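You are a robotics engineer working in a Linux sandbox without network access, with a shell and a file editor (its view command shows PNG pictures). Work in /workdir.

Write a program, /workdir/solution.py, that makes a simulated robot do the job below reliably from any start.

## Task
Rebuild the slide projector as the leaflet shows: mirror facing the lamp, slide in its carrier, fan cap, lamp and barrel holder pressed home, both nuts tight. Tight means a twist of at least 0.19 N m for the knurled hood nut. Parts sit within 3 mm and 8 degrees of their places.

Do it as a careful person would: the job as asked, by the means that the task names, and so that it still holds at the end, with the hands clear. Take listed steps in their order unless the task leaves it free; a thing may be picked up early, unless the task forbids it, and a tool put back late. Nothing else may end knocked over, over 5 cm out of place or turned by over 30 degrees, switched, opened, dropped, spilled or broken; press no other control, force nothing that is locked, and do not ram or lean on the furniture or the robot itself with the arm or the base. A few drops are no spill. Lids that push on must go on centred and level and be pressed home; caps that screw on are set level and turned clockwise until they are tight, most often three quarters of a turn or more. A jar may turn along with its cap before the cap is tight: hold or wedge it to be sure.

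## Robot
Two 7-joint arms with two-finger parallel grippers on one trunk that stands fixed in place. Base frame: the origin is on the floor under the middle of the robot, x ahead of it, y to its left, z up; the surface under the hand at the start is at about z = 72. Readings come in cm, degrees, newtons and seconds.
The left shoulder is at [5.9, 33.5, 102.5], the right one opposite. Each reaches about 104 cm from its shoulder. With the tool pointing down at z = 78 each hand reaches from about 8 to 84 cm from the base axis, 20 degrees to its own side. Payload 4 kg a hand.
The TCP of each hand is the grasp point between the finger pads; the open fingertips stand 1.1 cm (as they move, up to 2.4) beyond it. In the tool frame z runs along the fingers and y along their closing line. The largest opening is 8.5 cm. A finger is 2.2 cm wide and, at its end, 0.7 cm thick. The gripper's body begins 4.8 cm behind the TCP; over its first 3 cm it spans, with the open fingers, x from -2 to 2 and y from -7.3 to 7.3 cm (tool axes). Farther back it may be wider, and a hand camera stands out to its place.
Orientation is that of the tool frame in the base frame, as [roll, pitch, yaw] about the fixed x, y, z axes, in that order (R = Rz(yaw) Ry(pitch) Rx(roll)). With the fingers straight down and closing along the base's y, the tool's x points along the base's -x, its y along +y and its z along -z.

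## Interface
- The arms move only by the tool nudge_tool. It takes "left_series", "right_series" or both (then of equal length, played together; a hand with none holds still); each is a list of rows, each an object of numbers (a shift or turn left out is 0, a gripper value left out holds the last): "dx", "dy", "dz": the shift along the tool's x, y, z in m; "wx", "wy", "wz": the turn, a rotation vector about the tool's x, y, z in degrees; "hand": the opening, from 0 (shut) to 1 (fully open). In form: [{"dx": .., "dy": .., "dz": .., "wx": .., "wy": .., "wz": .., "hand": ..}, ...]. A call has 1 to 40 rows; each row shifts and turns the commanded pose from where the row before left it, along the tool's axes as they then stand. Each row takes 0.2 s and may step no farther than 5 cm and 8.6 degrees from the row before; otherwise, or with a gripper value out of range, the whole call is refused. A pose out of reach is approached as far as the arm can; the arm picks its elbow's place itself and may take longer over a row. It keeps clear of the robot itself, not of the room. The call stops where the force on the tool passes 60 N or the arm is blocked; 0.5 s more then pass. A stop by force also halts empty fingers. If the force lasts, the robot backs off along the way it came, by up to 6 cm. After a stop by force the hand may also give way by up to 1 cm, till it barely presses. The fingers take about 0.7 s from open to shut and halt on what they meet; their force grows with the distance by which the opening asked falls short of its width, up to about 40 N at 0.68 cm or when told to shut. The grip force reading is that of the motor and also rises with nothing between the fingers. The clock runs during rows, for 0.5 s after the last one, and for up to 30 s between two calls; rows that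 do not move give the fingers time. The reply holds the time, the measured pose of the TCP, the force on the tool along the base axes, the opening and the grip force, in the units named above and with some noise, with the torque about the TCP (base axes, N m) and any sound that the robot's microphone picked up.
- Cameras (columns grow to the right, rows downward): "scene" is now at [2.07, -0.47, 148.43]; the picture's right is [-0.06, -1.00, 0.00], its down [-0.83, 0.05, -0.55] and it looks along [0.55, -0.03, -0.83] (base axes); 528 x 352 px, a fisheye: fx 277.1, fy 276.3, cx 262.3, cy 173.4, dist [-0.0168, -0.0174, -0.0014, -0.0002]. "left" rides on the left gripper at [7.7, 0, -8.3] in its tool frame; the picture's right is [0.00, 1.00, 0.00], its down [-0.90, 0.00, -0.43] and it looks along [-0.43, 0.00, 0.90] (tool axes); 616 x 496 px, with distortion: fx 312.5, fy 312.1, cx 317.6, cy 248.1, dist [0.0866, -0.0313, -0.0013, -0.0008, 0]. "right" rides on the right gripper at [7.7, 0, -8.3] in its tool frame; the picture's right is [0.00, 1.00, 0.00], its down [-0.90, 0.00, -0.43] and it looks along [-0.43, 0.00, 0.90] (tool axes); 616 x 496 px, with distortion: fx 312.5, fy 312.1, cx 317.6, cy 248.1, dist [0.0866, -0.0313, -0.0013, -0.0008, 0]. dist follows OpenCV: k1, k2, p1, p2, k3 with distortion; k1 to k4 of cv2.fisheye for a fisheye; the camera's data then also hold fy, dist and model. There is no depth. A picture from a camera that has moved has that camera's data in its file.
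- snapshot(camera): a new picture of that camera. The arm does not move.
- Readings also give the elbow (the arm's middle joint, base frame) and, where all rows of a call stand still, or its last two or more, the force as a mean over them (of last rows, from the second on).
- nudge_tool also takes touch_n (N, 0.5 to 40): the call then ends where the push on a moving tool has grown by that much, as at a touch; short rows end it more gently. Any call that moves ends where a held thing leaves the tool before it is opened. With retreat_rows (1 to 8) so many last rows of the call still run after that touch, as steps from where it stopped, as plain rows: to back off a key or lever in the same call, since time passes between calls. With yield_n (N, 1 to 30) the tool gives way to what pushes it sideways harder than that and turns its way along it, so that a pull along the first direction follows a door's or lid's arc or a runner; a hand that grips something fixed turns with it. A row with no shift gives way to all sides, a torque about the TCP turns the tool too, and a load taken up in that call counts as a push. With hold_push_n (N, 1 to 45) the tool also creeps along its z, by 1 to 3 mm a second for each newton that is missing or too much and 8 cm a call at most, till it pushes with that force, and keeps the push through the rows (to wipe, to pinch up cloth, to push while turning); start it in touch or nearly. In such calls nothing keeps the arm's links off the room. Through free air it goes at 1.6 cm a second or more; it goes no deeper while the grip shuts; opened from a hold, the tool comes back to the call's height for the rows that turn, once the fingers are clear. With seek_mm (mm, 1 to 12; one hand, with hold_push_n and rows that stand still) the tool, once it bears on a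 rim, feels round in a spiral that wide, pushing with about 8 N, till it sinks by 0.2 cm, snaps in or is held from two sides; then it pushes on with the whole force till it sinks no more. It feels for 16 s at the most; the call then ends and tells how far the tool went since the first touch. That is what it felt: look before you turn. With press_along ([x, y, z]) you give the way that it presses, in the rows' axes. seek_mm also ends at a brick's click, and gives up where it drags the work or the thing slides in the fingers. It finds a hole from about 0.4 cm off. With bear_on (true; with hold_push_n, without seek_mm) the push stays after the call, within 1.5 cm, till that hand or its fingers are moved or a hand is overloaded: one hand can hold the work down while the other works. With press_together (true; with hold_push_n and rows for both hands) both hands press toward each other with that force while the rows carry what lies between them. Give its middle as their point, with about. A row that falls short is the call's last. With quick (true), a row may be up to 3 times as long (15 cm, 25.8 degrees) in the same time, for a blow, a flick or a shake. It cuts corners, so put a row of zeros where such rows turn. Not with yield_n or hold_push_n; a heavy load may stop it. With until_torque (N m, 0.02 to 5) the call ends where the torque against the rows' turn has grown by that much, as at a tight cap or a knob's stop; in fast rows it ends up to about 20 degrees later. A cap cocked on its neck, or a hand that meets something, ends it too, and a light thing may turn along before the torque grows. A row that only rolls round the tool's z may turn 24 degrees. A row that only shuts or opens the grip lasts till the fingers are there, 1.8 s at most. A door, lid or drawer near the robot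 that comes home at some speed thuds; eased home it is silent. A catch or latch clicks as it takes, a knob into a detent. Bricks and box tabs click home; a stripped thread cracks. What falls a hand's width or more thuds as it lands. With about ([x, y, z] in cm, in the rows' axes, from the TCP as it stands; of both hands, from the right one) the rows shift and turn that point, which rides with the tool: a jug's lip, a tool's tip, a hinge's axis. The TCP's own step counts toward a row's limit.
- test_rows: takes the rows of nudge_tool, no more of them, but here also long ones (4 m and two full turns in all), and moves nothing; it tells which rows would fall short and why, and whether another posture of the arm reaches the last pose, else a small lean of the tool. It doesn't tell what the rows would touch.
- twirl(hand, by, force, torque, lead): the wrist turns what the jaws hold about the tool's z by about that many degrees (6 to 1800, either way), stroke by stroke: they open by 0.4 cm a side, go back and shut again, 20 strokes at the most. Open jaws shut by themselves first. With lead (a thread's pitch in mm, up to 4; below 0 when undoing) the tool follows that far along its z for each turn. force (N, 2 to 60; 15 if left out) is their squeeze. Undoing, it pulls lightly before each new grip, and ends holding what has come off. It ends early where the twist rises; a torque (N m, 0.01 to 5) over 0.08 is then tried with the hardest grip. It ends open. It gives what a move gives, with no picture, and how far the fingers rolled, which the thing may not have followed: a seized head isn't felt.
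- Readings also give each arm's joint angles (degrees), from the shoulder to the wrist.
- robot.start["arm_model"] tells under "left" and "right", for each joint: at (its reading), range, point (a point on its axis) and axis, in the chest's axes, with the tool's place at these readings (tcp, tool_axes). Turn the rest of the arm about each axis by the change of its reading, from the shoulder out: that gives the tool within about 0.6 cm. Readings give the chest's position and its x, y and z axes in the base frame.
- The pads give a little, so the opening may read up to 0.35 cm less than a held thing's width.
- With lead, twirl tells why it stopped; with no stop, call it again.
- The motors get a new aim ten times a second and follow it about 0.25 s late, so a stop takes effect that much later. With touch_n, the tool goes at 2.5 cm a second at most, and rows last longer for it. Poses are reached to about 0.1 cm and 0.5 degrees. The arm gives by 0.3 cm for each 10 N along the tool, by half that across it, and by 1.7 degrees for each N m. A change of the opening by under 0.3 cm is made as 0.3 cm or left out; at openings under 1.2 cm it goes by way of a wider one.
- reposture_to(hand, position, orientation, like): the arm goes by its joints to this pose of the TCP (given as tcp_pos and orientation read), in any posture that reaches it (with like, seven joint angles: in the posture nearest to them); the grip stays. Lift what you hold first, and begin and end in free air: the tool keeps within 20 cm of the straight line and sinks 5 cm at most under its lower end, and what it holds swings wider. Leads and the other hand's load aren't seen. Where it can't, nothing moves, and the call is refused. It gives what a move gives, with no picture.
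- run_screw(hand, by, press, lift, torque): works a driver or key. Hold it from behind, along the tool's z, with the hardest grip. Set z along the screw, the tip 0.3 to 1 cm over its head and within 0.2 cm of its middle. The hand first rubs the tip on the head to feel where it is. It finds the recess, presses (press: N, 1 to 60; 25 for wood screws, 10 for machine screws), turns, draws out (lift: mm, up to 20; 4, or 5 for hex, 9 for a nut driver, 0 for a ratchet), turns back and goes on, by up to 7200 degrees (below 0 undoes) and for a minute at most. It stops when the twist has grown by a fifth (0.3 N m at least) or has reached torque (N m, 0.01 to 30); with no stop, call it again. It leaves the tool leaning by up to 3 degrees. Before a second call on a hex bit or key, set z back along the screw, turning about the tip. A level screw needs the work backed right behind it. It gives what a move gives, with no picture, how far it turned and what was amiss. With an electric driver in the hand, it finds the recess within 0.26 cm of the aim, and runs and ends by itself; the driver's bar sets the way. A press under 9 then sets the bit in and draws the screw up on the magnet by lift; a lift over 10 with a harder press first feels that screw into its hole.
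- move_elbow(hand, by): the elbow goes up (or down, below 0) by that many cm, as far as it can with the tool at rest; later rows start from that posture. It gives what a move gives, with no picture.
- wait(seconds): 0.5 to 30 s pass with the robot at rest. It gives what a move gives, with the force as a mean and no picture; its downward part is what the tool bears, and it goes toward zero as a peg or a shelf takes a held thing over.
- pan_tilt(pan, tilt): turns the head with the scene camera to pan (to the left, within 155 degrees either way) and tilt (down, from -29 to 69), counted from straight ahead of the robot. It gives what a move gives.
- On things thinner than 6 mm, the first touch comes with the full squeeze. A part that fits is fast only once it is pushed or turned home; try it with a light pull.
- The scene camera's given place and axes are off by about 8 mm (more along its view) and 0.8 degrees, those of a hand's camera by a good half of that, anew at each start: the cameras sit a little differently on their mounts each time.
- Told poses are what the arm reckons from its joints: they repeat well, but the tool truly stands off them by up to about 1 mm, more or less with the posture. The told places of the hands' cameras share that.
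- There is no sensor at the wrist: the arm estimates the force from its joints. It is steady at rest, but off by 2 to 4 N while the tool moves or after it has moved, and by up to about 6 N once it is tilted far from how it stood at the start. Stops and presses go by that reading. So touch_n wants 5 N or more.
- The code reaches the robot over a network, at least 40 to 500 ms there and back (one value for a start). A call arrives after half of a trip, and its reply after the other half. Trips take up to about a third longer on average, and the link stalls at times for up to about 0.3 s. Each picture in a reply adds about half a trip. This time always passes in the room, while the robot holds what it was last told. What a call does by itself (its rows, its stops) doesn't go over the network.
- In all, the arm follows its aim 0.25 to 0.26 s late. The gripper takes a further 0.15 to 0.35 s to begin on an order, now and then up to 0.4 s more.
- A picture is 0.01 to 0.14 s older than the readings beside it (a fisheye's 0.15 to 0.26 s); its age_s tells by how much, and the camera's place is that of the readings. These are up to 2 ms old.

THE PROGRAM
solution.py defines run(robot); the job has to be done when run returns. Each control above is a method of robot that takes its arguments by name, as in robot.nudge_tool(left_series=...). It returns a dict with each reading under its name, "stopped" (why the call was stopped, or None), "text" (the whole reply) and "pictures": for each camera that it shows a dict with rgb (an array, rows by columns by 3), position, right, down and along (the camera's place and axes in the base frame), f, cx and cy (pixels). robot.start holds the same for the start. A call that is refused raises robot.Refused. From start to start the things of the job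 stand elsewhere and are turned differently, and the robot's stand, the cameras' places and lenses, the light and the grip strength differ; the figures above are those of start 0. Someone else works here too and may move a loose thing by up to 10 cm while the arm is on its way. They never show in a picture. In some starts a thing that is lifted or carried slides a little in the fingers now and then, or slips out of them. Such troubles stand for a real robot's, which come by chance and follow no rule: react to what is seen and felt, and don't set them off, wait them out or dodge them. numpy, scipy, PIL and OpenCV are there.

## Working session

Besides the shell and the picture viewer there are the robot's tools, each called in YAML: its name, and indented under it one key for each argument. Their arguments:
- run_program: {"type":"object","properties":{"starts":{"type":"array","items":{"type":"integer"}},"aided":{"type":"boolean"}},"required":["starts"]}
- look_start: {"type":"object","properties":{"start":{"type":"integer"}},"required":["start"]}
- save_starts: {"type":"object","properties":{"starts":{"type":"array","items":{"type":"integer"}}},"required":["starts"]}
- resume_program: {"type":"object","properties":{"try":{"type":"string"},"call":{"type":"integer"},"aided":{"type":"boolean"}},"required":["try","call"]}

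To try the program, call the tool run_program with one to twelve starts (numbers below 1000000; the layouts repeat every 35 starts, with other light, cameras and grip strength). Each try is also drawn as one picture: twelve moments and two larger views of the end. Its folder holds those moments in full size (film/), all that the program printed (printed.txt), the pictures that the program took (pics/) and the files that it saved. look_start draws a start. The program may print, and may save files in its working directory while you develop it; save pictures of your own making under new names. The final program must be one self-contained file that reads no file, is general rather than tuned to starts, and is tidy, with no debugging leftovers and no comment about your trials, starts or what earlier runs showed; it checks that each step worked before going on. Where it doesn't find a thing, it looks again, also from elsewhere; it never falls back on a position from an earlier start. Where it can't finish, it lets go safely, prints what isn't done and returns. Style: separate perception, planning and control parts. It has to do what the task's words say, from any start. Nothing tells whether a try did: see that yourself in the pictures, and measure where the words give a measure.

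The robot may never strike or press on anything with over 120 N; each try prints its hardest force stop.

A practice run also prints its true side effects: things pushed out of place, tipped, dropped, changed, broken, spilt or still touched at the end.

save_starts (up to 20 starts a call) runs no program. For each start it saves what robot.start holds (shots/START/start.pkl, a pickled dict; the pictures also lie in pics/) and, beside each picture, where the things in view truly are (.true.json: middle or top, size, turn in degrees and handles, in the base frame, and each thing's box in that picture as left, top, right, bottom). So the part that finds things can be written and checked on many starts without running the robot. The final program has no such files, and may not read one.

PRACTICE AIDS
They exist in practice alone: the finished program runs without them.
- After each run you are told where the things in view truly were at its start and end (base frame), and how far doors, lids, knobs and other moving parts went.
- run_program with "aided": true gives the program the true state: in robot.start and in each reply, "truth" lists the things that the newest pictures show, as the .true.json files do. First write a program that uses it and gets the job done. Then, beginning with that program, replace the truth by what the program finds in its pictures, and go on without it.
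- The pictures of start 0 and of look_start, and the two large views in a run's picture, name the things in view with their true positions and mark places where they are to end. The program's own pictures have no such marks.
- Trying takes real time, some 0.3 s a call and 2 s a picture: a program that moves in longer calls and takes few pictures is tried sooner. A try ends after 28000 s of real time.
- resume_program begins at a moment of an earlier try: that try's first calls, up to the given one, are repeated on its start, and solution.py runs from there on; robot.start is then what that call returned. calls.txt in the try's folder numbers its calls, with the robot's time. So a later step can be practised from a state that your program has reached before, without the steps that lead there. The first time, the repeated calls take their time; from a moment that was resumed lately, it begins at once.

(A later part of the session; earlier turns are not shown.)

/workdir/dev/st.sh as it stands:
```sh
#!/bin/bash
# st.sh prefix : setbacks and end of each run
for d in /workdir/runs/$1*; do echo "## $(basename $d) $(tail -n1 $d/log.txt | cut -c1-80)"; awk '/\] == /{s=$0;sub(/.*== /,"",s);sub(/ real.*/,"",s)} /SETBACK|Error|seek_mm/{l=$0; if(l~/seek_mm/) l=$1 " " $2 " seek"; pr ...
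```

run_program:
  starts: [135,136,137,138,139,140,141,142,143,144,145,146]
  aided: false

```text
start 135: the program ran to its end; ended at 1598 s after 665 calls; force stops 0; side effects: none; picture: runs/029_start135/film.png
truly, at the start (base frame, cm): lamp mirror middle [56.3, 28.9, 75.7], turned -97.0 degrees; brass-framed lens middle [55.3, 19.6, 75.7], turned -97.0 degrees; green heat filter middle [56.7, 32.0, 75.7], turned -97.0 degrees; steel-framed lens middle [55.6, 22.7, 75.7], turned -97.0 degrees; fan wheel middle [51.8, -32.3, 74.2], turned -169.0 degrees; slide carrier middle [66.3, 1.3, 74.3], turned 52.0 degrees; colour slide middle [56.0, 25.8, 75.7], turned -97.0 degrees; lens barrel middle [43.3, -32.1, 74.2], turned -80.0 degrees; lamp hood middle [75.2, 25.1, 76.9], turned -157.0 degrees; fan cap middle [39.9, -26.7, 72.6], turned -73.0 degrees; projector lamp middle [63.0, -32.1, 74.2], turned 164.0 degrees; barrel holder middle [73.8, -2.6, 72.7], turned -88.0 degrees; knurled hood nut middle [82.1, -32.9, 72.7], turned 5.0 degrees; knurled hood nut middle [60.8, -40.8, 72.7], turned 14.0 degrees; projector parts board middle [60.6, -28.1, 73.4], turned -89.0 degrees; projector base middle [54.3, -3.3, 77.9], turned -90.0 degrees
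truly, at the end (base frame, cm): slide carrier middle [54.6, -10.0, 77.3], turned -90.0 degrees; colour slide middle [54.5, -10.0, 78.5], turned -90.0 degrees; lens barrel middle [54.5, -15.0, 78.5], turned -90.0 degrees; lamp hood middle [54.5, 0.9, 79.9], turned -90.0 degrees; barrel holder middle [54.5, -14.4, 78.6], turned -90.0 degrees; knurled hood nut middle [51.1, 7.8, 83.6], turned 136.0 degrees; knurled hood nut middle [57.9, 7.8, 83.6], turned 19.0 degrees; glass globe middle [51.2, -61.0, 78.8], turned -90.0 degrees; lock bolt middle [49.0, 52.4, 74.8], turned -90.0 degrees; globe gasket middle [51.2, -51.2, 74.2], turned -90.0 degrees; lock lever middle [49.0, 42.3, 74.1], turned -90.0 degrees; lock parts board middle [54.5, 47.5, 72.9], turned -90.0 degrees; wire guard middle [61.0, -56.0, 79.7], turned -90.0 degrees; lock plate middle [52.8, 70.0, 76.1], turned -90.0 degrees; light base middle [56.8, -76.0, 75.9], turned -90.0 degrees; red cross-head screwdriver middle [67.8, 50.0, 73.5], turned -90.0 degrees
The projector is rebuilt.

start 136: the program ran to its end; ended at 1685 s after 696 calls; force stops 0; side effects: none; picture: runs/029_start136/film.png
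truly, at the start (base frame, cm): lamp mirror middle [61.0, 31.6, 75.7], turned -124.0 degrees; brass-framed lens middle [55.9, 23.8, 75.7], turned -124.0 degrees; green heat filter middle [62.8, 34.2, 75.7], turned -124.0 degrees; steel-framed lens middle [57.6, 26.4, 75.7], turned -124.0 degrees; fan wheel middle [46.9, -5.4, 73.2], turned 23.0 degrees; slide carrier middle [71.9, -37.0, 74.3], turned -131.0 degrees; colour slide middle [59.3, 29.0, 75.7], turned -124.0 degrees; lens barrel middle [71.2, 9.5, 74.2], turned -1.0 degrees; lamp hood middle [74.6, 22.5, 76.9], turned -91.0 degrees; fan cap middle [47.3, -15.9, 72.6], turned -57.0 degrees; projector lamp middle [50.8, -34.7, 73.2], turned -67.0 degrees; barrel holder middle [76.5, -11.3, 73.3], turned 134.0 degrees; knurled hood nut middle [58.1, -34.3, 72.7], turned 104.0 degrees; knurled hood nut middle [86.6, -29.1, 72.7], turned 143.0 degrees; lens rack middle [59.3, 29.0, 73.3], turned -124.0 degrees; projector base middle [59.3, 1.8, 77.9], turned -90.0 degrees
truly, at the end (base frame, cm): slide carrier middle [59.5, -5.0, 77.3], turned -90.0 degrees; colour slide middle [59.6, -5.0, 78.5], turned -90.0 degrees; lens barrel middle [59.6, -9.9, 78.5], turned -90.0 degrees; lamp hood middle [59.4, 6.0, 79.9], turned -90.0 degrees; barrel holder middle [59.5, -9.4, 78.6], turned -90.0 degrees; knurled hood nut middle [56.1, 12.8, 83.6], turned -43.0 degrees; glass globe middle [56.2, -56.0, 78.8], turned -90.0 degrees; lock lever middle [54.0, 47.4, 74.1], turned -90.0 degrees; lock bolt middle [54.0, 57.4, 74.8], turned -90.0 degrees; globe gasket middle [56.2, -46.2, 74.2], turned -90.0 degrees; lock parts board middle [59.5, 52.5, 72.9], turned -90.0 degrees; wire guard middle [66.0, -51.0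, 79.7], turned -90.0 degrees; light base middle [61.8, -71.0, 75.9], turned -90.0 degrees; lens rack middle [59.3, 29.0, 73.3], turned -124.0 degrees; lock plate middle [57.8, 75.0, 76.1], turned -90.0 degrees; light parts board middle [61.2, -71.0, 73.6], turned -90.0 degrees
Setback: the hood is no longer where it was.
The projector is rebuilt.

start 137: the program ran to its end; ended at 1641 s after 706 calls; force stops 0; side effects: none; picture: runs/029_start137/film.png
truly, at the start (base frame, cm): lamp mirror middle [53.2, 28.9, 75.7], turned -107.0 degrees; brass-framed lens middle [50.5, 20.0, 75.7], turned -107.0 degrees; green heat filter middle [54.2, 31.8, 75.7], turned -107.0 degrees; steel-framed lens middle [51.4, 22.9, 75.7], turned -107.0 degrees; fan wheel middle [75.0, -16.9, 73.2], turned 165.0 degrees; slide carrier middle [48.5, -32.6, 74.3], turned 90.0 degrees; colour slide middle [52.3, 25.9, 75.7], turned -107.0 degrees; lens barrel middle [80.0, 2.4, 74.2], turned -75.0 degrees; lamp hood middle [80.4, 26.8, 76.9], turned -172.0 degrees; fan cap middle [48.6, 9.9, 72.6], turned -38.0 degrees; projector lamp middle [76.3, -10.7, 73.2], turned -174.0 degrees; barrel holder middle [83.4, -40.5, 73.3], turned -2.0 degrees; knurled hood nut middle [65.0, -32.5, 73.7], turned -32.0 degrees; knurled hood nut middle [51.8, -41.7, 72.7], turned -174.0 degrees; lens rack middle [52.3, 25.9, 73.3], turned -107.0 degrees; lock lever middle [54.0, 42.3, 74.1], turned -90.0 degrees
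truly, at the end (base frame, cm): green heat filter middle [59.5, -4.9, 78.5], turned -90.0 degrees; steel-framed lens middle [59.5, -7.1, 78.5], turned -90.0 degrees; slide carrier middle [59.5, -10.0, 77.3], turned 90.0 degrees; colour slide middle [59.5, -10.0, 78.5], turned -90.0 degrees; lens barrel middle [59.4, -14.9, 78.5], turned -90.0 degrees; lamp hood middle [59.4, 0.9, 79.9], turned -90.0 degrees; barrel holder middle [59.5, -14.4, 78.6], turned -90.0 degrees; knurled hood nut middle [56.1, 7.8, 83.6], turned -38.0 degrees; knurled hood nut middle [62.9, 7.8, 83.6], turned -110.0 degrees; glass globe middle [56.2, -61.0, 78.8], turned -90.0 degrees; lock bolt middle [54.0, 52.4, 74.8], turned -90.0 degrees; lock lever middle [54.0, 42.3, 74.1], turned -90.0 degrees; globe gasket middle [56.2, -51.2, 74.2], turned -90.0 degrees; post cap middle [59.5, 41.5, 73.6], turned -90.0 degrees; lock parts board middle [59.5, 47.5, 72.9], turned -90.0 degrees; wire guard middle [66.0, -56.0, 79.7], turned -90.0 degrees
The projector is rebuilt.

start 138: the program ran to its end; ended at 1843 s after 686 calls; force stops 0; side effects: none; picture: runs/029_start138/film.png
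truly, at the start (base frame, cm): lamp mirror middle [51.1, 30.7, 75.7], turned -89.0 degrees; brass-framed lens middle [51.4, 21.4, 75.7], turned -89.0 degrees; green heat filter middle [51.0, 33.8, 75.7], turned -89.0 degrees; steel-framed lens middle [51.3, 24.5, 75.7], turned -89.0 degrees; fan wheel middle [58.4, -18.2, 74.2], turned 149.0 degrees; slide carrier middle [77.4, -38.6, 74.3], turned 109.0 degrees; colour slide middle [51.2, 27.6, 75.7], turned -89.0 degrees; lens barrel middle [77.9, 7.9, 74.2], turned 149.0 degrees; lamp hood middle [76.0, 27.4, 76.9], turned -83.0 degrees; fan cap middle [61.1, -25.0, 73.6], turned 142.0 degrees; projector lamp middle [71.3, -35.6, 73.2], turned 153.0 degrees; barrel holder middle [79.3, -2.5, 72.7], turned 25.0 degrees; knurled hood nut middle [45.4, -31.7, 72.7], turned 48.0 degrees; knurled hood nut middle [72.7, -9.8, 72.7], turned 7.0 degrees; lens rack middle [51.2, 27.6, 73.3], turned -89.0 degrees; lock lever middle [54.0, 47.3, 74.1], turned -90.0 degrees
truly, at the end (base frame, cm): slide carrier middle [59.6, -5.0, 77.3], turned -90.0 degrees; lens barrel middle [59.4, -9.9, 78.5], turned -90.0 degrees; lamp hood middle [59.6, 6.0, 79.9], turned -90.0 degrees; barrel holder middle [59.5, -9.4, 78.6], turned -90.0 degrees; knurled hood nut middle [56.1, 12.8, 83.6], turned -8.0 degrees; glass globe middle [56.2, -56.0, 78.8], turned -90.0 degrees; lock lever middle [54.0, 47.3, 74.1], turned -90.0 degrees; lock bolt middle [54.0, 57.4, 74.8], turned -90.0 degrees; globe gasket middle [56.2, -46.2, 74.2], turned -90.0 degrees; lock parts board middle [59.5, 52.5, 72.9], turned -90.0 degrees; wire guard middle [66.0, -51.0, 79.7], turned -90.0 degrees; lens rack middle [51.2, 27.5, 73.3], turned -89.0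 degrees; light base middle [61.8, -71.0, 75.9], turned -90.0 degrees; lock plate middle [57.8, 75.0, 76.1], turned -90.0 degrees; light parts board middle [61.2, -71.0, 73.6], turned -90.0 degrees
Setback: the hood is not in the fingers.
The projector is rebuilt.

start 139: the program ran to its end; ended at 1866 s after 748 calls; force stops 0; side effects: none; picture: runs/029_start139/film.png
truly, at the start (base frame, cm): lamp mirror middle [51.3, 20.7, 75.7], turned -116.0 degrees; brass-framed lens middle [47.2, 12.3, 75.7], turned -116.0 degrees; green heat filter middle [52.7, 23.4, 75.7], turned -116.0 degrees; steel-framed lens middle [48.6, 15.1, 75.7], turned -116.0 degrees; fan wheel middle [68.3, -9.6, 73.2], turned 56.0 degrees; colour slide middle [49.9, 17.9, 75.7], turned -116.0 degrees; lens barrel middle [46.6, -51.6, 74.2], turned -24.0 degrees; lamp hood middle [67.2, 16.7, 76.9], turned 94.0 degrees; fan cap middle [44.8, -10.7, 72.6], turned 2.0 degrees; projector lamp middle [65.7, -51.7, 73.2], turned -11.0 degrees; barrel holder middle [72.6, -50.1, 72.7], turned 97.0 degrees; knurled hood nut middle [68.0, -16.7, 72.7], turned -57.0 degrees; knurled hood nut middle [37.7, -28.8, 72.7], turned 116.0 degrees; lock lever middle [49.0, 32.4, 74.1], turned -90.0 degrees; lens rack middle [49.9, 17.9, 73.3], turned -116.0 degrees; post cap middle [54.5, 31.5, 73.6], turned -90.0 degrees
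truly, at the end (base frame, cm): lens barrel middle [54.5, -24.8, 78.5], turned -90.0 degrees; lamp hood middle [54.6, -9.0, 79.9], turned -90.0 degrees; barrel holder middle [54.6, -24.4, 78.6], turned 90.0 degrees; knurled hood nut middle [57.9, -2.2, 83.6], turned -77.0 degrees; knurled hood nut middle [51.1, -2.2, 83.6], turned -67.0 degrees; lock bolt middle [49.0, 42.4, 74.8], turned -90.0 degrees; globe gasket middle [51.2, -61.2, 74.2], turned -90.0 degrees; lock plate middle [52.8, 60.0, 76.1], turned -90.0 degrees; glass globe middle [51.2, -71.0, 78.8], turned -90.0 degrees; lock lever middle [49.0, 32.4, 74.1], turned -90.0 degrees; lock parts board middle [54.5, 37.5, 72.9], turned -90.0 degrees; post cap middle [54.5, 31.5, 73.6], turned -90.0 degrees; wire guard middle [61.0, -66.0, 79.7], turned -90.0 degrees; projector parts board middle [61.0, -39.2, 73.4], turned -90.0 degrees; lock cover middle [67.2, 63.0, 75.9], turned -90.0 degrees; steel lock wheel middle [50.0, 79.0, 74.0], turned -150.0 degrees
Setback: the barrel holder slipped from the fingers.
The projector is rebuilt.

start 140: the program ran to its end; ended at 1547 s after 668 calls; force stops 0; side effects: none; picture: runs/029_start140/film.png
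truly, at the start (base frame, cm): lamp mirror middle [43.8, 28.8, 75.7], turned -107.0 degrees; brass-framed lens middle [41.1, 19.9, 75.7], turned -107.0 degrees; green heat filter middle [44.7, 31.7, 75.7], turned -107.0 degrees; steel-framed lens middle [42.0, 22.8, 75.7], turned -107.0 degrees; fan wheel middle [36.1, -10.6, 73.2], turned -65.0 degrees; slide carrier middle [68.8, -4.4, 74.3], turned -172.0 degrees; colour slide middle [42.9, 25.8, 75.7], turned -107.0 degrees; lens barrel middle [67.8, -11.8, 74.2], turned -144.0 degrees; lamp hood middle [75.1, 28.9, 76.9], turned 149.0 degrees; fan cap middle [45.2, -20.4, 72.6], turned -110.0 degrees; projector lamp middle [43.0, -25.0, 73.2], turned 151.0 degrees; barrel holder middle [56.6, -40.2, 73.3], turned -90.0 degrees; knurled hood nut middle [65.5, -30.9, 73.7], turned 98.0 degrees; knurled hood nut middle [59.4, -25.4, 73.7], turned -86.0 degrees; projector base middle [54.3, -3.3, 77.9], turned -90.0 degrees; lens rack middle [42.9, 25.8, 73.3], turned -107.0 degrees
truly, at the end (base frame, cm): steel-framed lens middle [54.5, -7.1, 78.5], turned -90.0 degrees; slide carrier middle [54.6, -10.1, 77.3], turned -90.0 degrees; colour slide middle [54.5, -10.0, 78.5], turned -90.0 degrees; lens barrel middle [54.6, -14.9, 78.5], turned -90.0 degrees; lamp hood middle [54.6, 1.0, 79.9], turned -90.0 degrees; barrel holder middle [54.5, -14.4, 78.6], turned -90.0 degrees; knurled hood nut middle [51.1, 7.8, 83.6], turned -76.0 degrees; glass globe middle [51.2, -61.0, 78.8], turned -90.0 degrees; lock bolt middle [49.0, 52.4, 74.8], turned -90.0 degrees; globe gasket middle [51.2, -51.2, 74.2], turned -90.0 degrees; lock lever middle [49.0, 42.3, 74.1], turned -90.0 degrees; lock parts board middle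 [54.5, 47.5, 72.9], turned -90.0 degrees; wire guard middle [61.0, -56.0, 79.7], turned -90.0 degrees; lock plate middle [52.8, 70.0, 76.1], turned -90.0 degrees; lens rack middle [42.9, 25.8, 73.3], turned -107.0 degrees; light base middle [56.8, -76.0, 75.9], turned -90.0 degrees
The projector is rebuilt.

start 141: the program ran to its end; ended at 1736 s after 709 calls; force stops 0; side effects: none; picture: runs/029_start141/film.png
truly, at the start (base frame, cm): lamp mirror middle [58.0, 37.0, 75.7], turned -116.0 degrees; brass-framed lens middle [54.0, 28.7, 75.7], turned -116.0 degrees; green heat filter middle [59.4, 39.8, 75.7], turned -116.0 degrees; steel-framed lens middle [55.3, 31.5, 75.7], turned -116.0 degrees; fan wheel middle [73.9, 12.1, 73.2], turned -134.0 degrees; slide carrier middle [48.4, -24.0, 74.3], turned 99.0 degrees; colour slide middle [56.7, 34.3, 75.7], turned -116.0 degrees; lens barrel middle [66.3, -17.3, 75.2], turned -35.0 degrees; lamp hood middle [79.3, 35.0, 76.9], turned 109.0 degrees; fan cap middle [43.1, 17.4, 72.6], turned 21.0 degrees; projector lamp middle [81.1, -27.3, 73.2], turned 95.0 degrees; barrel holder middle [67.8, -6.7, 72.7], turned -4.0 degrees; knurled hood nut middle [79.6, -32.4, 72.7], turned -105.0 degrees; knurled hood nut middle [34.2, -8.7, 72.7], turned -31.0 degrees; lock lever middle [54.0, 52.3, 74.1], turned -90.0 degrees; lens rack middle [56.7, 34.3, 73.3], turned -116.0 degrees
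truly, at the end (base frame, cm): slide carrier middle [59.5, 0.0, 77.3], turned 90.0 degrees; colour slide middle [59.5, -0.1, 78.5], turned -90.0 degrees; lens barrel middle [59.6, -4.8, 78.5], turned -90.0 degrees; lamp hood middle [59.6, 11.0, 79.9], turned -90.0 degrees; barrel holder middle [59.5, -4.4, 78.6], turned -90.0 degrees; knurled hood nut middle [56.1, 17.8, 83.6], turned 173.0 degrees; glass globe middle [56.2, -51.0, 78.8], turned -90.0 degrees; lock lever middle [54.0, 52.3, 74.1], turned -90.0 degrees; lock bolt middle [54.0, 62.4, 74.8], turned -90.0 degrees; globe gasket middle [56.2, -41.2, 74.2], turned -90.0 degrees; lock parts board middle [59.5, 57.5, 72.9], turned -90.0 degrees; wire guard middle [66.0, -46.0, 79.7], turned -90.0 degrees; lens rack middle [56.7, 34.2, 73.3], turned -116.0 degrees; light base middle [61.8, -66.0, 75.9], turned -90.0 degrees; light parts board middle [61.2, -66.0, 73.6], turned -90.0 degrees
The projector is rebuilt.

start 142: the program ran to its end; ended at 1785 s after 687 calls; force stops 0; side effects: none; picture: runs/029_start142/film.png
truly, at the start (base frame, cm): lamp mirror middle [50.9, 23.2, 75.7], turned -85.0 degrees; brass-framed lens middle [51.6, 13.9, 75.7], turned -85.0 degrees; green heat filter middle [50.6, 26.3, 75.7], turned -85.0 degrees; steel-framed lens middle [51.4, 17.0, 75.7], turned -85.0 degrees; fan wheel middle [46.1, -42.3, 73.2], turned 136.0 degrees; slide carrier middle [40.1, -36.2, 74.3], turned -90.0 degrees; colour slide middle [51.1, 20.1, 75.7], turned -85.0 degrees; lens barrel middle [75.8, -30.8, 75.6], turned -96.0 degrees; lamp hood middle [75.6, 19.9, 76.9], turned 62.0 degrees; fan cap middle [43.0, -26.6, 72.6], turned 106.0 degrees;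 projector lamp middle [69.9, -14.9, 73.2], turned -171.0 degrees; barrel holder middle [69.6, -44.4, 73.5], turned -65.0 degrees; knurled hood nut middle [77.5, -18.8, 72.7], turned -16.0 degrees; knurled hood nut middle [59.6, -33.2, 73.7], turned -152.0 degrees; projector base middle [59.3, -8.3, 77.9], turned -90.0 degrees; lens rack middle [51.1, 20.1, 73.3], turned -85.0 degrees
truly, at the end (base frame, cm): slide carrier middle [59.5, -15.0, 77.3], turned -90.0 degrees; colour slide middle [59.5, -15.0, 78.5], turned -90.0 degrees; lens barrel middle [59.4, -19.9, 78.5], turned -90.0 degrees; lamp hood middle [59.6, -4.1, 79.9], turned -90.0 degrees; barrel holder middle [59.6, -19.4, 78.6], turned -90.0 degrees; knurled hood nut middle [56.2, 2.8, 83.6], turned -162.0 degrees; lock bolt middle [54.0, 47.4, 74.8], turned -90.0 degrees; glass globe middle [56.2, -66.0, 78.8], turned -90.0 degrees; globe gasket middle [56.2, -56.2, 74.2], turned -90.0 degrees; lock lever middle [54.0, 37.3, 74.1], turned -90.0 degrees; lock parts board middle [59.5, 42.5, 72.9], turned -90.0 degrees; lock plate middle [57.8, 65.0, 76.1], turned -90.0 degrees; wire guard middle [66.0, -61.0, 79.7], turned -90.0 degrees; lens rack middle [51.1, 20.1, 73.3], turned -85.0 degrees
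The projector is rebuilt.

start 143: the program ran to its end; ended at 2036 s after 781 calls; force stops 0; side effects: none; picture: runs/029_start143/film.png
truly, at the start (base frame, cm): lamp mirror middle [53.1, 40.3, 75.7], turned -106.0 degrees; brass-framed lens middle [50.5, 31.4, 75.7], turned -106.0 degrees; green heat filter middle [54.0, 43.3, 75.7], turned -106.0 degrees; steel-framed lens middle [51.4, 34.4, 75.7], turned -106.0 degrees; fan wheel middle [41.3, -16.9, 73.2], turned 102.0 degrees; slide carrier middle [41.4, 4.3, 74.3], turned 158.0 degrees; colour slide middle [52.2, 37.3, 75.7], turned -106.0 degrees; lens barrel middle [57.0, -20.9, 75.2], turned -152.0 degrees; lamp hood middle [73.3, 17.7, 76.9], turned 98.0 degrees; fan cap middle [69.0, 3.3, 72.6], turned -88.0 degrees; projector lamp middle [66.1, -21.9, 74.2], turned -108.0 degrees; barrel holder middle [75.7, 2.2, 72.7], turned 97.0 degrees; knurled hood nut middle [82.2, -28.0, 72.7], turned -95.0 degrees; knurled hood nut middle [76.1, -6.4, 72.7], turned 164.0 degrees; lens rack middle [52.2, 37.3, 73.3], turned -106.0 degrees; lock lever middle [54.0, 52.4, 74.1], turned -90.0 degrees
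truly, at the end (base frame, cm): slide carrier middle [59.6, 0.0, 77.3], turned -90.0 degrees; lens barrel middle [59.6, -4.8, 78.5], turned -90.0 degrees; lamp hood middle [59.6, 11.1, 79.9], turned -90.0 degrees; barrel holder middle [59.5, -4.4, 78.6], turned -90.0 degrees; glass globe middle [56.2, -51.0, 78.8], turned -90.0 degrees; lock lever middle [54.0, 52.4, 74.1], turned -90.0 degrees; lock bolt middle [54.0, 62.4, 74.8], turned -90.0 degrees; globe gasket middle [56.2, -41.2, 74.2], turned -90.0 degrees; lens rack middle [52.2, 37.3, 73.3], turned -106.0 degrees; lock parts board middle [59.5, 57.5, 72.9], turned -90.0 degrees; wire guard middle [66.0, -46.0, 79.7], turned -90.0 degrees; light base middle [61.8, -66.0, 75.9], turned -90.0 degrees; light parts board middle [61.2, -66.0, 73.6], turned -90.0 degrees
Setback: the hood slipped from the fingers.
Setback: the slide carrier slipped from the fingers.
The projector is rebuilt.

start 144: the program ran to its end; ended at 1646 s after 667 calls; force stops 0; side effects: none; picture: runs/029_start144/film.png
truly, at the start (base frame, cm): lamp mirror middle [51.2, 38.2, 75.7], turned -120.0 degrees; brass-framed lens middle [46.5, 30.2, 75.7], turned -120.0 degrees; green heat filter middle [52.8, 40.9, 75.7], turned -120.0 degrees; steel-framed lens middle [48.1, 32.8, 75.7], turned -120.0 degrees; fan wheel middle [66.1, -31.0, 73.2], turned 24.0 degrees; slide carrier middle [59.6, -31.2, 74.3], turned 152.0 degrees; colour slide middle [49.7, 35.5, 75.7], turned -120.0 degrees; lens barrel middle [74.4, 6.9, 74.2], turned -50.0 degrees; lamp hood middle [74.3, 30.3, 76.9], turned 106.0 degrees; fan cap middle [78.8, -4.9, 72.6], turned -159.0 degrees; projector lamp middle [69.5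, -4.5, 73.2], turned 85.0 degrees; barrel holder middle [77.8, -17.5, 73.7], turned 27.0 degrees; knurled hood nut middle [56.1, -25.1, 73.7], turned 97.0 degrees; knurled hood nut middle [58.0, -12.6, 73.7], turned -86.0 degrees; lens rack middle [49.7, 35.5, 73.3], turned -120.0 degrees; lock lever middle [54.0, 52.3, 74.1], turned -90.0 degrees
truly, at the end (base frame, cm): slide carrier middle [59.5, 0.0, 77.3], turned -90.0 degrees; colour slide middle [59.5, 0.0, 78.5], turned -90.0 degrees; lens barrel middle [59.5, -5.0, 78.5], turned -90.0 degrees; lamp hood middle [59.5, 11.0, 79.9], turned -90.0 degrees; barrel holder middle [59.5, -4.4, 78.6], turned -90.0 degrees; glass globe middle [56.2, -51.0, 78.8], turned -90.0 degrees; lock lever middle [54.0, 52.3, 74.1], turned -90.0 degrees; lock bolt middle [54.0, 62.4, 74.8], turned -90.0 degrees; globe gasket middle [56.2, -41.2, 74.2], turned -90.0 degrees; lens rack middle [49.7, 35.5, 73.3], turned -120.0 degrees; lock parts board middle [59.5, 57.5, 72.9], turned -90.0 degrees; wire guard middle [66.0, -46.0, 79.7], turned -90.0 degrees; light base middle [61.8, -66.0, 75.9], turned -90.0 degrees; light parts board middle [61.2, -66.0, 73.6], turned -90.0 degrees
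The projector is rebuilt.

start 145: the program ran to its end; ended at 1843 s after 783 calls; force stops 0; side effects: none; picture: runs/029_start145/film.png
truly, at the start (base frame, cm): lamp mirror middle [53.8, 29.8, 75.7], turned -105.0 degrees; brass-framed lens middle [51.4, 20.8, 75.7], turned -105.0 degrees; green heat filter middle [54.7, 32.8, 75.7], turned -105.0 degrees; steel-framed lens middle [52.2, 23.8, 75.7], turned -105.0 degrees; fan wheel middle [60.3, -41.4, 73.2], turned 175.0 degrees; slide carrier middle [41.8, -29.0, 74.3], turned 72.0 degrees; colour slide middle [53.0, 26.8, 75.7], turned -105.0 degrees; lens barrel middle [43.6, -7.5, 74.2], turned -175.0 degrees; lamp hood middle [67.3, 25.3, 76.9], turned -91.0 degrees; fan cap middle [54.5, -23.9, 73.6], turned -111.0 degrees; projector lamp middle [47.0, -41.0, 73.2], turned 73.0 degrees; barrel holder middle [72.5, -14.1, 72.7], turned 156.0 degrees; knurled hood nut middle [66.6, -1.1, 72.7], turned 111.0 degrees; knurled hood nut middle [43.5, -21.4, 72.7], turned -24.0 degrees; lens rack middle [53.0, 26.8, 73.3], turned -105.0 degrees; projector base middle [54.3, -3.2, 77.9], turned -90.0 degrees
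truly, at the end (base frame, cm): slide carrier middle [54.6, -10.0, 77.3], turned 90.0 degrees; colour slide middle [54.6, -10.0, 78.5], turned -90.0 degrees; lens barrel middle [54.6, -14.9, 78.5], turned -90.0 degrees; lamp hood middle [54.5, 1.0, 79.9], turned -90.0 degrees; barrel holder middle [54.6, -14.4, 78.6], turned -90.0 degrees; knurled hood nut middle [51.1, 7.8, 83.6], turned 77.0 degrees; knurled hood nut middle [57.9, 7.8, 83.6], turned -69.0 degrees; glass globe middle [51.2, -61.0, 78.8], turned -90.0 degrees; lock bolt middle [49.0, 52.4, 74.8], turned -90.0 degrees; globe gasket middle [51.2, -51.2, 74.2], turned -90.0 degrees; lock lever middle [49.0, 42.4, 74.1], turned -90.0 degrees; lock parts board middle [54.5, 47.5, 72.9], turned -90.0 degrees; wire guard middle [61.0, -56.0, 79.7], turned -90.0 degrees; lock plate middle [52.8, 70.0, 76.1], turned -90.0 degrees; lens rack middle [53.0, 26.9, 73.3], turned -105.0 degrees; light base middle [56.8, -76.0, 75.9], turned -90.0 degrees
Setback: the lamp does not go in.
Setback: the steel-framed lens slipped from the fingers.
Setback: the lens barrel is not in the fingers.
The projector is rebuilt.

start 146: the program ran to its end; ended at 1732 s after 672 calls; force stops 0; side effects: none; picture: runs/029_start146/film.png
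truly, at the start (base frame, cm): lamp mirror middle [56.4, 20.4, 75.7], turned -83.0 degrees; brass-framed lens middle [57.5, 11.2, 75.7], turned -83.0 degrees; green heat filter middle [56.0, 23.5, 75.7], turned -83.0 degrees; steel-framed lens middle [57.1, 14.3, 75.7], turned -83.0 degrees; fan wheel middle [76.2, -18.4, 73.2], turned -82.0 degrees; slide carrier middle [53.9, -0.7, 74.3], turned 151.0 degrees; colour slide middle [56.8, 17.4, 75.7], turned -83.0 degrees; lens barrel middle [78.2, -5.9, 74.2], turned -39.0 degrees; lamp hood middle [92.5, 20.8, 76.9], turned -15.0 degrees; fan cap middle [50.9, -33.3, 72.6], turned 163.0 degrees; projector lamp middle [54.8, -40.0, 73.2], turned 150.0 degrees; barrel holder middle [69.8, -47.3, 72.7], turned -110.0 degrees; knurled hood nut middle [72.3, -41.6, 73.7], turned -69.0 degrees; knurled hood nut middle [86.2, -48.3, 72.7], turned -141.0 degrees; lens rack middle [56.8, 17.4, 73.3], turned -83.0 degrees; projector base middle [64.3, -8.2, 77.9], turned -90.0 degrees
truly, at the end (base frame, cm): colour slide middle [64.6, -14.9, 78.5], turned -90.0 degrees; lens barrel middle [64.6, -19.8, 78.5], turned -90.0 degrees; lamp hood middle [64.6, -3.9, 79.9], turned -90.0 degrees; barrel holder middle [64.5, -19.4, 78.6], turned -90.0 degrees; knurled hood nut middle [61.1, 2.8, 83.6], turned 22.0 degrees; knurled hood nut middle [67.9, 2.8, 83.6], turned 83.0 degrees; lock bolt middle [59.0, 47.4, 74.8], turned -90.0 degrees; glass globe middle [61.2, -66.0, 78.8], turned -90.0 degrees; globe gasket middle [61.2, -56.2, 74.2], turned -90.0 degrees; lock lever middle [59.0, 37.4, 74.1], turned -90.0 degrees; lock plate middle [62.8, 65.0, 76.1], turned -90.0 degrees; lock parts board middle [64.5, 42.5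, 72.9], turned -90.0 degrees; wire guard middle [71.0, -61.0, 79.7], turned -90.0 degrees
Setback: the lamp is not in the fingers.
The projector is rebuilt.
```

```bash
cd /workdir && dev/st.sh 029; cat dev/lg.sh; dev/lg.sh 029_start145 '== lamp' 200 | head -150
```

```text
## 029_start135 [665 1598] END real 936
## 029_start136 [696 1685] END real 946
   hood: [362 701] !! SETBACK the hood is no longer where it was
## 029_start137 [706 1641] END real 932
## 029_start138 [686 1843] END real 996
   hood: [347 756] !! SETBACK the hood is not in the fingers
## 029_start139 [748 1866] END real 1035
   barrel holder: [661 1689] !! SETBACK the barrel holder slipped from the fingers
## 029_start140 [668 1546] END real 903
## 029_start141 [708 1736] END real 1025
   hood: [394 777] !! SETBACK the robot refused a move (it found no way there; nothing moved)
## 029_start142 [687 1785] END real 972
## 029_start143 [781 2036] END real 1097
   hood: [368 809] !! SETBACK the hood slipped from the fingers
   slide carrier: [563 1565] !! SETBACK the slide carrier slipped from the fingers
## 029_start144 [667 1646] END real 949
## 029_start145 [783 1843] END real 1038
   lamp: [245 470] !! SETBACK the lamp does not go in
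   steel-framed lens: [442 833] !! SETBACK the steel-framed lens slipped from the fingers
   lens barrel: [693 1673] !! SETBACK the lens barrel is not in the fingers
## 029_start146 [672 1732] END real 943
   lamp: [142 305] !! SETBACK the lamp is not in the fingers
#!/bin/bash
# lg.sh run [from-pattern] : compact log
grep -v "^\[[0-9]* [0-9]*\]     [lr] \(repost\|nudge_\) [0-9]*  d.*gap [0-9.]* *$" /workdir/runs/$1/log.txt | awk -v p="$2" 'p==""||$0~p{f=1} f' | sed 's/np.float64//g;s/  */ /g;s/the force on the tool changed.*/touch/' | cut -c1-${3:-230}
[128 278] == lamp real 358
[136 305] refine [133, 136] sup 0.74 seen 876 col 0.65 ft 1.0 m 0.76 [-0.01 -0.02 -0.06 -0.05 -0.23 -0.11]
[136 305] near sup 0.74 seen 881 col 0.65 ft 1.0 m 0.76 [ 46.32 -43.22 73.18 -57.41 77.1 56.51]
[136 305] located lamp [ 46.32 -43.22 73.15 -80.89 -61.77 -82.41] off goal [ -7.5 -41.23 -5.42] 91.4 
[136 305] plan True ('right', (6.5), (2.3), 'lean 45 cam +0.7 hd -108', 'lean 45 cam -0.7 hd -90')
[136 305] - grasp
[140 326] refine [140] sup 0.85 seen 446 col 0.70 ft 1.0 m 0.83 [ 0. -0.02 -0.01 -0.36 0.1 -0.05]
[142 331] r nudge_ 4 {'touch_n': 12} d [-0.04 -0.01 -4.88] miss [-0.06 0.01 -0.02 -0.03 -0.04 0.13] F [-0.1 0.4 -0.2] gap 3.48 
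[143 332] r nudge_ 5 {'touch_n': 7} d [ 0. 0.02 -1.24] miss [-0.06 0.03 -0.06 -0.03 -0.04 0.13] F [-0.9 -0.1 0.7] gap 3.48 
[145 336] r nudge_ 3 {'touch_n': 14} d [ 0.04 -0.06 4.04] miss [-0.01 -0.02 -0.01 -0.05 -0.11 0.1 ] F [ 1. 0.3 -2.2] gap 2.28 
[147 337] hand v147 sup 0.85 seen 477 col 0.00 ft 1.0 m 0.38 [-0. 0. -0. -0.02 0.01 0.02] 
[147 337] - insert
[152 346] hand v152 sup 0.81 seen 476 col 0.00 ft 1.0 m 0.36 [-0.01 -0.01 -0.01 0.04 -0.03 -0.04] 
[152 346] base sup 0.72 seen 3899 col 0.00 ft 1.0 m 0.35 [ 0.02 0.03 0.03 -0.01 -0. 0.04]
[153 349] r nudge_ 2 {'touch_n': 12} d [ 0.03 -0.05 -2.83] miss [ 0.04 -0.07 -0.06 0.07 0.03 0.03] F [-0.4 -2.2 1. ] gap 2.28 
[155 350] hand v155 sup 0.85 seen 478 col 0.00 ft 1.0 m 0.38 [ 0. -0. 0. 0.01 -0.01 -0.01] 
[155 350] base sup 0.65 seen 9200 col 0.00 ft 1.0 m 0.32 [-0.01 -0.01 -0.01 -0.01 -0.01 -0.08]
[157 353] r nudge_ 8 {'touch_n': 7} d [-0.03 0.13 -0.58] miss [0.02 0.08 1.32 0.08 0.02 0.1 ] F [-2.3 -0.7 1.5] gap 2.28 touch
[157 353] part in base frame [ -3.49 0.01 5.33 -0.13 -0.04 -179.9 ]
[158 356] r nudge_ 12 {'hold_push_n': 14} d [ 0.01 0.02 -0.04] miss None F [-4.8 -2. 14.1] gap 2.28 right_mean force=[-4.62, -1.88, 12.71]
[161 358] hand v161 sup 0.76 seen 478 col 0.00 ft 1.0 m 0.34 [ 0.01 0. 0.01 0.02 -0.03 -0.03] 
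[163 361] r nudge_ 8 {'touch_n': 7} d [-0.01 0.05 -0.64] miss [-0.02 0.07 1.32 -0.09 0.27 0.39] F [-1.9 -0.4 1.1] gap 2.28 touch
[163 361] part in base frame [ -3.59 -0.05 5.33 0.14 -0.43 -179.61]
[164 364] r nudge_ 12 {'hold_push_n': 14} d [ 0.08 -0.02 -0.03] miss None F [-2.1 -2. 12.5] gap 2.28 right_mean force=[-2.44, -2.06, 12.66]
[167 366] hand v167 sup 0.78 seen 477 col 0.00 ft 1.0 m 0.35 [-0. 0. 0. 0.02 -0.03 -0.02] 
[169 369] r nudge_ 8 {'touch_n': 7} d [ 0.03 -0.07 -0.62] miss [ 0.05 -0.03 1.27 0.04 0.1 -0.15] F [-1.4 1.1 0. ] gap 2.28 touch
[169 369] part in base frame [ -3.24 0.05 5.28 0.06 0.15 179.85]
[170 372] r nudge_ 12 {'hold_push_n': 14} d [ 0. 0.04 -0.03] miss None F [-4.4 -2.6 13. ] gap 2.28 right_mean force=[-4.49, -2.61, 13.11]
[173 374] hand v173 sup 0.75 seen 472 col 0.00 ft 1.0 m 0.33 [ 0. -0. 0.01 0.01 -0.04 -0.01] 
[175 377] r nudge_ 8 {'touch_n': 7} d [ 0.02 0.02 -0.65] miss [ 0.03 0.07 1.27 0.19 -0.18 -0.14] F [-1.4 -0.2 1.8] gap 2.28 touch
[175 377] part in base frame [ -3.48 0.04 5.29 -0.28 0.3 -175.14]
[176 380] r nudge_ 12 {'hold_push_n': 14} d [ 0.04 0.01 -0.02] miss None F [-2.7 -3.4 14.7] gap 2.28 right_mean force=[-2.35, -3.0, 12.83]
[179 382] hand v179 sup 0.75 seen 475 col 0.00 ft 1.0 m 0.33 [-0. -0. 0. 0. -0.04 -0. ] 
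[181 385] r nudge_ 8 {'touch_n': 7} d [ 0.06 -0.09 -0.64] miss [-0.03 -0.08 1.24 0.24 0.27 -0.24] F [-2.4 0.2 1.8] gap 2.28 touch
[181 385] part in base frame [ -3.34 -0.04 5.26 0.35 0.44 174.76]
[182 388] r nudge_ 12 {'hold_push_n': 14} d [ 0.03 0. -0.13] miss None F [-4. -2.5 13.5] gap 2.28 right_mean force=[-3.84, -2.31, 12.46]
[185 390] hand v185 sup 0.77 seen 474 col 0.00 ft 1.0 m 0.34 [-0.01 0. -0.01 0.02 -0.03 -0.03] 
[187 393] r nudge_ 8 {'touch_n': 7} d [ 0.03 0.07 -0.6 ] miss [-0.02 -0.02 1.3 0.14 -0.17 -0.16] F [ 0.2 -0.8 1.9] gap 2.28 touch
[187 393] part in base frame [ -3.39 -0.14 5.32 0.22 -0.26 179.84]
[188 396] r nudge_ 12 {'hold_push_n': 14} d [ 0.05 0.01 -0.04] miss None F [-2. -2.1 13.6] gap 2.28 right_mean force=[-1.9, -2.05, 12.77]
[191 398] hand v191 sup 0.76 seen 471 col 0.00 ft 1.0 m 0.34 [ 0. -0. 0. 0.01 -0.03 -0.01] 
[193 401] r nudge_ 8 {'touch_n': 7} d [ 0.04 0.06 -0.62] miss [ 0.1 0.02 1.31 -0.03 0.31 -0.07] F [-2. 0.2 1. ] gap 2.28 touch
[193 401] part in base frame [ -3.41 0.2 5.32 -0.04 0.49 179.93]
[194 404] r nudge_ 12 {'hold_push_n': 14} d [ 0.02 0.01 -0.01] miss None F [-3.2 -2.1 13.2] gap 2.28 right_mean force=[-3.42, -2.18, 12.79]
[197 406] hand v197 sup 0.76 seen 455 col 0.00 ft 1.0 m 0.34 [-0. -0. 0. -0.01 -0.03 0.01] 
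[199 408] r nudge_ 8 {'touch_n': 7} d [ 0.05 0.05 -0.49] miss [ 0.05 0.01 1.29 -0. 0.04 -0.45] F [-2.2 -1.1 1.4] gap 2.28 touch
[199 408] part in base frame [ -3.54 0.07 5.3 0.01 -0.05 -175.45]
[200 412] r nudge_ 12 {'hold_push_n': 14} d [ 0.04 -0.01 -0.02] miss None F [-3.2 -2.8 13.6] gap 2.28 right_mean force=[-3.14, -2.74, 12.56]
[203 413] hand v203 sup 0.76 seen 452 col 0.00 ft 1.0 m 0.34 [-0. -0. -0. -0.02 -0.03 0.02] 
[205 417] r nudge_ 8 {'touch_n': 7} d [ 0.03 0.05 -0.6 ] miss [ 0.05 -0.01 1.3 0.13 0.05 0.15] F [-0.5 -0.9 0.5] gap 2.28 touch
[205 417] part in base frame [ -3.53 0.04 5.31 0.2 0.09 175.15]
[206 420] r nudge_ 12 {'hold_push_n': 14} d [ 0.01 -0.03 -0.02] miss None F [-3. -4.2 14.7] gap 2.28 right_mean force=[-2.77, -3.89, 13.16]
[209 422] hand v209 sup 0.77 seen 474 col 0.00 ft 1.0 m 0.34 [-0. 0.01 -0. 0.01 -0.03 -0.02] 
[211 425] r nudge_ 8 {'touch_n': 7} d [ 0.01 0.02 -0.59] miss [-0.09 0.09 1.28 0.15 0.05 0.35] F [-1.3 -1.2 1.8] gap 2.28 touch
[211 425] part in base frame [ -3.37 -0.11 5.3 -0.23 -0.06 -174.65]
[212 428] r nudge_ 12 {'hold_push_n': 14} d [ 0.07 0. -0.03] miss None F [-2.5 -2.9 13.4] gap 2.28 right_mean force=[-2.73, -2.54, 12.65]
[215 430] hand v215 sup 0.72 seen 474 col 0.00 ft 1.0 m 0.32 [ 0.01 -0.01 0.01 0.01 -0.04 -0.01] 
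[217 433] r nudge_ 8 {'touch_n': 7} d [ 0. 0.13 -0.68] miss [-0.05 0.09 1.32 0.19 -0.07 -0.12] F [-1.5 0.2 1. ] gap 2.28 touch
[217 433] part in base frame [ -3.38 -0.04 5.33 0.29 -0.09 174.88]
[218 436] r nudge_ 12 {'hold_push_n': 14} d [ 0.05 -0.09 -0.21] miss None F [-4.5 -1.6 14. ] gap 2.28 right_mean force=[-4.47, -1.45, 12.89]
[221 438] hand v221 sup 0.75 seen 472 col 0.00 ft 1.0 m 0.33 [-0.02 0.01 -0.01 0.03 -0.03 -0.04] 
[223 441] r nudge_ 8 {'touch_n': 7} d [ 0.07 -0.03 -0.67] miss [0.03 0.05 1.29 0.12 0.04 0.22] F [-0.6 -0.7 1.1] gap 2.28 touch
[223 441] part in base frame [ -3.59 -0.11 5.3 -0.2 -0.06 -179.78]
[224 444] r nudge_ 12 {'hold_push_n': 14} d [ 0. -0.03 -0.02] miss None F [-1.4 -1.8 14.5] gap 2.28 right_mean force=[-1.27, -1.66, 12.84]
[227 446] hand v227 sup 0.77 seen 471 col 0.00 ft 1.0 m 0.34 [-0. -0. 0. 0. -0.03 -0.01] 
[229 449] r nudge_ 8 {'touch_n': 7} d [ 0.03 0.06 -0.56] miss [ 0.01 0.04 1.3 -0.05 -0.03 0.25] F [-1.7 -0.3 0.7] gap 2.28 touch
[229 449] part in base frame [ -3.57 0.14 5.3 0.08 0.06 -179.75]
[230 452] r nudge_ 12 {'hold_push_n': 14} d [ 0.06 -0.03 -0.02] miss None F [-2.4 -2.3 13.9] gap 2.28 right_mean force=[-2.53, -2.13, 13.17]
[233 454] hand v233 sup 0.78 seen 471 col 0.00 ft 1.0 m 0.34 [-0. 0. -0. -0. -0.03 -0. ] 
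[235 457] r nudge_ 8 {'touch_n': 7} d [ 0.03 0.04 -0.62] miss [ 0.06 0.03 1.26 0.38 -0.04 0.15] F [-2.1 0.3 1.6] gap 2.28 touch
[235 457] part in base frame [ -3.33 -0.07 5.28 -0.6 0.06 -179.84]
[236 460] r nudge_ 12 {'hold_push_n': 14} d [ 0.01 -0.04 -0.06] miss None F [-3.4 -2.2 14.1] gap 2.28 right_mean force=[-3.26, -2.18, 12.93]
[239 462] hand v239 sup 0.77 seen 466 col 0.00 ft 1.0 m 0.34 [ 0. -0. 0. -0.01 -0.02 0.01] 
[241 465] r nudge_ 8 {'touch_n': 7} d [ 0. 0.09 -0.63] miss [ 0.03 0.05 1.27 0.1 0.05 -0.08] F [-1.1 -0.2 0.7] gap 2.28 touch
[241 465] part in base frame [ -3.33 0.16 5.28 0.16 0.08 179.92]
[242 468] r nudge_ 12 {'hold_push_n': 14} d [ 0.01 0.01 -0.02] miss None F [-3.4 -1.8 14.1] gap 2.28 right_mean force=[-3.31, -1.73, 13.16]
[245 470] hand v245 sup 0.76 seen 469 col 0.00 ft 1.0 m 0.34 [-0. 0. -0. 0.01 -0.03 -0.01] 
[245 470] !! SETBACK the lamp does not go in
[245 470] - clear_hand
[246 472] - set_down
[251 482] hand v251 sup 0.69 seen 505 col 0.00 ft 1.0 m 0.31 [-0.01 -0. -0. 0.05 -0.01 -0.05] 
[252 484] r nudge_ 3 {'touch_n': 12} d [ 0.01 0.03 -3.17] miss [ 0.02 0.03 0.04 -0.21 -0.09 -0.05] F [ 0.8 -0.7 -1. ] gap 2.28 
[253 486] r nudge_ 5 {'touch_n': 7} d [-0.02 0.02 -0.83] miss [-0. 0.05 0.31 -0.45 -0.42 -0.18] F [-0.2 -1.3 4.9] gap 2.28 
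[253 486] part in base frame [ -6.56 -14.36 1.29 101.52 41.92 -100.51]
[253 486] - let_go
[255 489] == lamp real 466
[263 505] refine [260, 263] sup 0.74 seen 961 col 0.56 ft 1.0 m 0.74 [-0. 0.02 -0.09 -3.47 3.72 0.02]
[263 505] near sup 0.75 seen 949 col 0.55 ft 1.0 m 0.74 [ 40.13 3.42 73.17 -100.63 47.12 103.8 ]
[263 505] located lamp [ 40.13 3.42 73.16 -98.5 59.4 111.6 ] off goal [-15.98 4.82 -5.44] 105.3 
[263 505] plan True ('right', (8.8), (2.3), 'lean 45 cam -0.7 hd 142', 'lean 45 cam +0.7 hd 80')
[263 505] - grasp
[266 520] refine [266] sup 0.75 seen 425 col 0.26 ft 1.0 m 0.50 [ 0.03 -0.01 0.04 -0.65 -0.65 0.13]
[268 525] r nudge_ 4 {'touch_n': 12} d [ 0.02 -0.03 -4.83] miss [-0.03 -0.05 -0.01 -0.05 -0. -0.27] F [-0.6 -1.4 -1.7] gap 3.48 
[269 526] r nudge_ 5 {'touch_n': 7} d [-0.02 0.06 -1.19] miss [-0.05 0.01 0. 0.01 0.08 -0.17] F [ 0.3 0.2 -1.3] gap 3.48 
[271 530] r nudge_ 3 {'touch_n': 14} d [0.04 0. 3.98] miss [-0.01 0. -0.02 0.06 0.03 -0.2 ] F [-0.8 0.3 -1.7] gap 2.28 
[273 531] hand v273 sup 0.68 seen 323 col 0.00 ft 1.0 m 0.29 [ 0.04 -0.03 0.03 0.01 -0.08 0.01] 
[273 531] - insert
[278 542] hand v278 sup 0.72 seen 353 col 0.00 ft 1.0 m 0.31 [ 0.01 0. 0. 0.07 -0.05 0.07] 
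[278 542] base sup 0.74 seen 1862 col 0.00 ft 1.0 m 0.36 [-0.03 -0.02 0. 0. -0. 0.08]
[279 544] r nudge_ 2 {'touch_n': 12} d [ 0.02 0.05 -2.81] miss [ 0.04 0.05 0.01 -0.14 0.29 -0.21] F [-0.3 -0.2 1.1] gap 2.28 
[281 545] hand v281 sup 0.70 seen 323 col 0.00 ft 1.0 m 0.29 [-0.02 0. -0.01 0.04 -0.12 0.04] 
[281 545] base sup 0.74 seen 4044 col 0.00 ft 1.0 m 0.36 [0. 0.02 0. 0. 0. 0.01]
[283 548] r nudge_ 8 {'touch_n': 7} d [ 0.03 0.08 -0.63] miss [ 0.06 0.12 1.3 0.46 -0.26 0.09] F [-1. -0.6 0.1] gap 2.28 touch
[283 548] part in base frame [ -3.55 0.07 5.32 -0.72 0.41 -179.91]
[284 551] r nudge_ 12 {'hold_push_n': 14} d [ 0.01 -0.04 -0.17] miss None F [-1.3 -1. 14.4] gap 2.28 right_mean force=[-1.18, -0.9, 12.83]
[287 553] hand v287 sup 0.75 seen 298 col 0.00 ft 1.0 m 0.31 [-0.03 0.02 -0.02 0.03 0.01 0.03] 
[289 556] r nudge_ 8 {'touch_n': 7} d [-0.03 0. -0.61] miss [-0.04 0.1 1.32 0.19 -0.1 0.16] F [-1.2 -0.1 -0.3] gap 2.28 touch
[289 556] part in base frame [ -3.38 -0.06 5.34 -0.29 0.15 -179.84]
[290 559] r nudge_ 12 {'hold_push_n': 14} d [ 0.11 0.04 -0.39] miss None F [-1.9 -1.8 14.2] gap 2.28 right_mean force=[-2.48, -1.51, 11.91]
[291 562] r nudge_ 11 {'touch_n': 25} d [ 0. -0.01 -0.64] miss [ 0. -0.01 0.39 0.41 0.01 0.17] F [-3.6 -3.5 21.6] gap 2.28 heard=snap
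[292 563] part in base frame [ -3.47 0.05 4.32 -1.36 0.44 -179.21]
[292 563] - let_go
[294 566] - press_home
[298 575] r nudge_ 2 {'touch_n': 12} d [ 0. -0.05 -2.78] miss [ 0.01 -0.01 -0.04 -0.1 0.1 -0.1 ] F [0.5 0.4 0.2] gap 0.0 
[299 578] r nudge_ 8 {'touch_n': 7} d [ 0.03 0. -1.18] miss [ 0.04 -0.01 0.58 -0.1 0.1 -0.1 ] F [-0.3 -0.2 0. ] gap 0.0 touch
[300 580] r nudge_ 12 {'hold_push_n': 33} d [0.32 0.3 0.03] miss None F [-4. -3.4 33.1] gap 0.0 right_mean force=[-3.83, -3.21, 27.96]
[301 582] pressed True
[301 582] == lamp real 510
[308 596] base sup 0.72 seen 9321 col 0.00 ft 1.0 m 0.36 [ 0.03 -0.02 -0.03 -0. 0.01 -0.03]
[308 596] located lamp [54.48 0.28 76.38 0.68 0.46 89.98] off goal [0.03 0.06 0.11] 0.7 
[308 596] == mirror real 515
[315 611] rack sup 0.70 seen 3035 col 0.00 ft 1.0 m 0.34 [ 0.01 0.02 0.03 0. 0. -0.05]
[315 611] contrast 0.15 [ 1. -0. 0.]
[315 611] contrast 0.69 [-1. 0. 0.]
[315 611] REVERSED
[315 611] located mirror [ 53.88 29.78 75.72 0. -0. -105.41] off goal [-0.6 26.76 -2.75] 15.4 
[315 611] plan True ('left', (0.3), (5.0), 'lean 0 cam -0.0 hd -105', 'lean 0 cam +0.0 hd -90')
[315 611] - grasp
[318 620] refine [318] sup 0.78 seen 546 col 0.10 ft 1.0 m 0.42 [ 0.03 0.13 -0.04 2.61 -0.88 -0.12]
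[320 624] l nudge_ 4 {'touch_n': 12} d [ 0.03 0.12 -4.81] miss [-0.01 -0.02 0.03 -0.26 0.18 0.24] F [-1.2 0. 1.8] gap 6.23 
[321 626] l nudge_ 5 {'touch_n': 7} d [-0.02 -0.01 -1.22] miss [-0.03 -0.03 0.01 -0.26 0.18 0.24] F [-0.7 1.1 0.4] gap 6.23 
[323 632] l nudge_ 6 {'touch_n': 14} d [0. 0.03 7.98] miss [-0.04 -0. -0.02 -0.26 0.18 0.24] F [ 0.1 -0.1 0.6] gap 5.0 
[325 632] hand v325 sup 0.78 seen 725 col 0.00 ft 1.0 m 0.36 [ 0. -0. 0. -0.01 0.05 0.01] 
[325 632] - insert
[330 640] hand v330 sup 0.72 seen 733 col 0.00 ft 1.0 m 0.33 [-0. -0. -0. 0.07 0.02 -0.04] 
[330 640] base sup 0.62 seen 2708 col 0.00 ft 1.0 m 0.30 [ 0.08 0.05 -0. 0. -0. -0.01]
[331 644] l nudge_ 4 {'touch_n': 12} d [ 0.04 0.01 -5.36] miss [-0.02 -0.04 -0.05 0.18 -0.07 0.02] F [-0.9 0. 1.1] gap 5.0 
[333 645] hand v333 sup 0.68 seen 725 col 0.00 ft 1.0 m 0.31 [0. 0. 0. 0.02 0.05 0. ] 
[333 645] base sup 0.62 seen 5817 col 0.00 ft 1.0 m 0.31 [-0.01 -0.02 0.05 0. -0. 0.01]
[335 649] l nudge_ 12 {'touch_n': 7} d [ 0.01 0.05 -2.66] miss [ 0.02 0.01 0.25 0.03 -0.09 0.01] F [-0.9 0. 4. ] gap 5.0 
[336 650] part in base frame [-6.21 0.02 6.48 0.19 0.03 0.01]
[336 650] - let_go
[338 653] == mirror real 536
[349 678] base sup 0.65 seen 7464 col 0.00 ft 1.0 m 0.32 [-0.02 -0.01 -0.01 0.01 0. -0.04]
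[349 678] located mirror [ 54.55 3.15 78.51 0. 0. -90.1 ] off goal [0.01 0.11 0. ] 0.1 
[349 678] == brass-framed lens real 544
[356 690] rack sup 0.71 seen 2830 col 0.00 ft 1.0 m 0.35 [ 0.01 0.07 -0.01 0. 0. 0. ]
[356 690] located brass-framed lens [ 51.41 20.87 75.7 -0. -0. -105.41] off goal [-3.12 23.54 -2.81] 15.4 
[356 690] plan True ('left', (0.2), (5.0), 'lean 0 cam +0.0 hd -105', 'lean 0 cam +0.0 hd -90')
[356 690] - grasp
```

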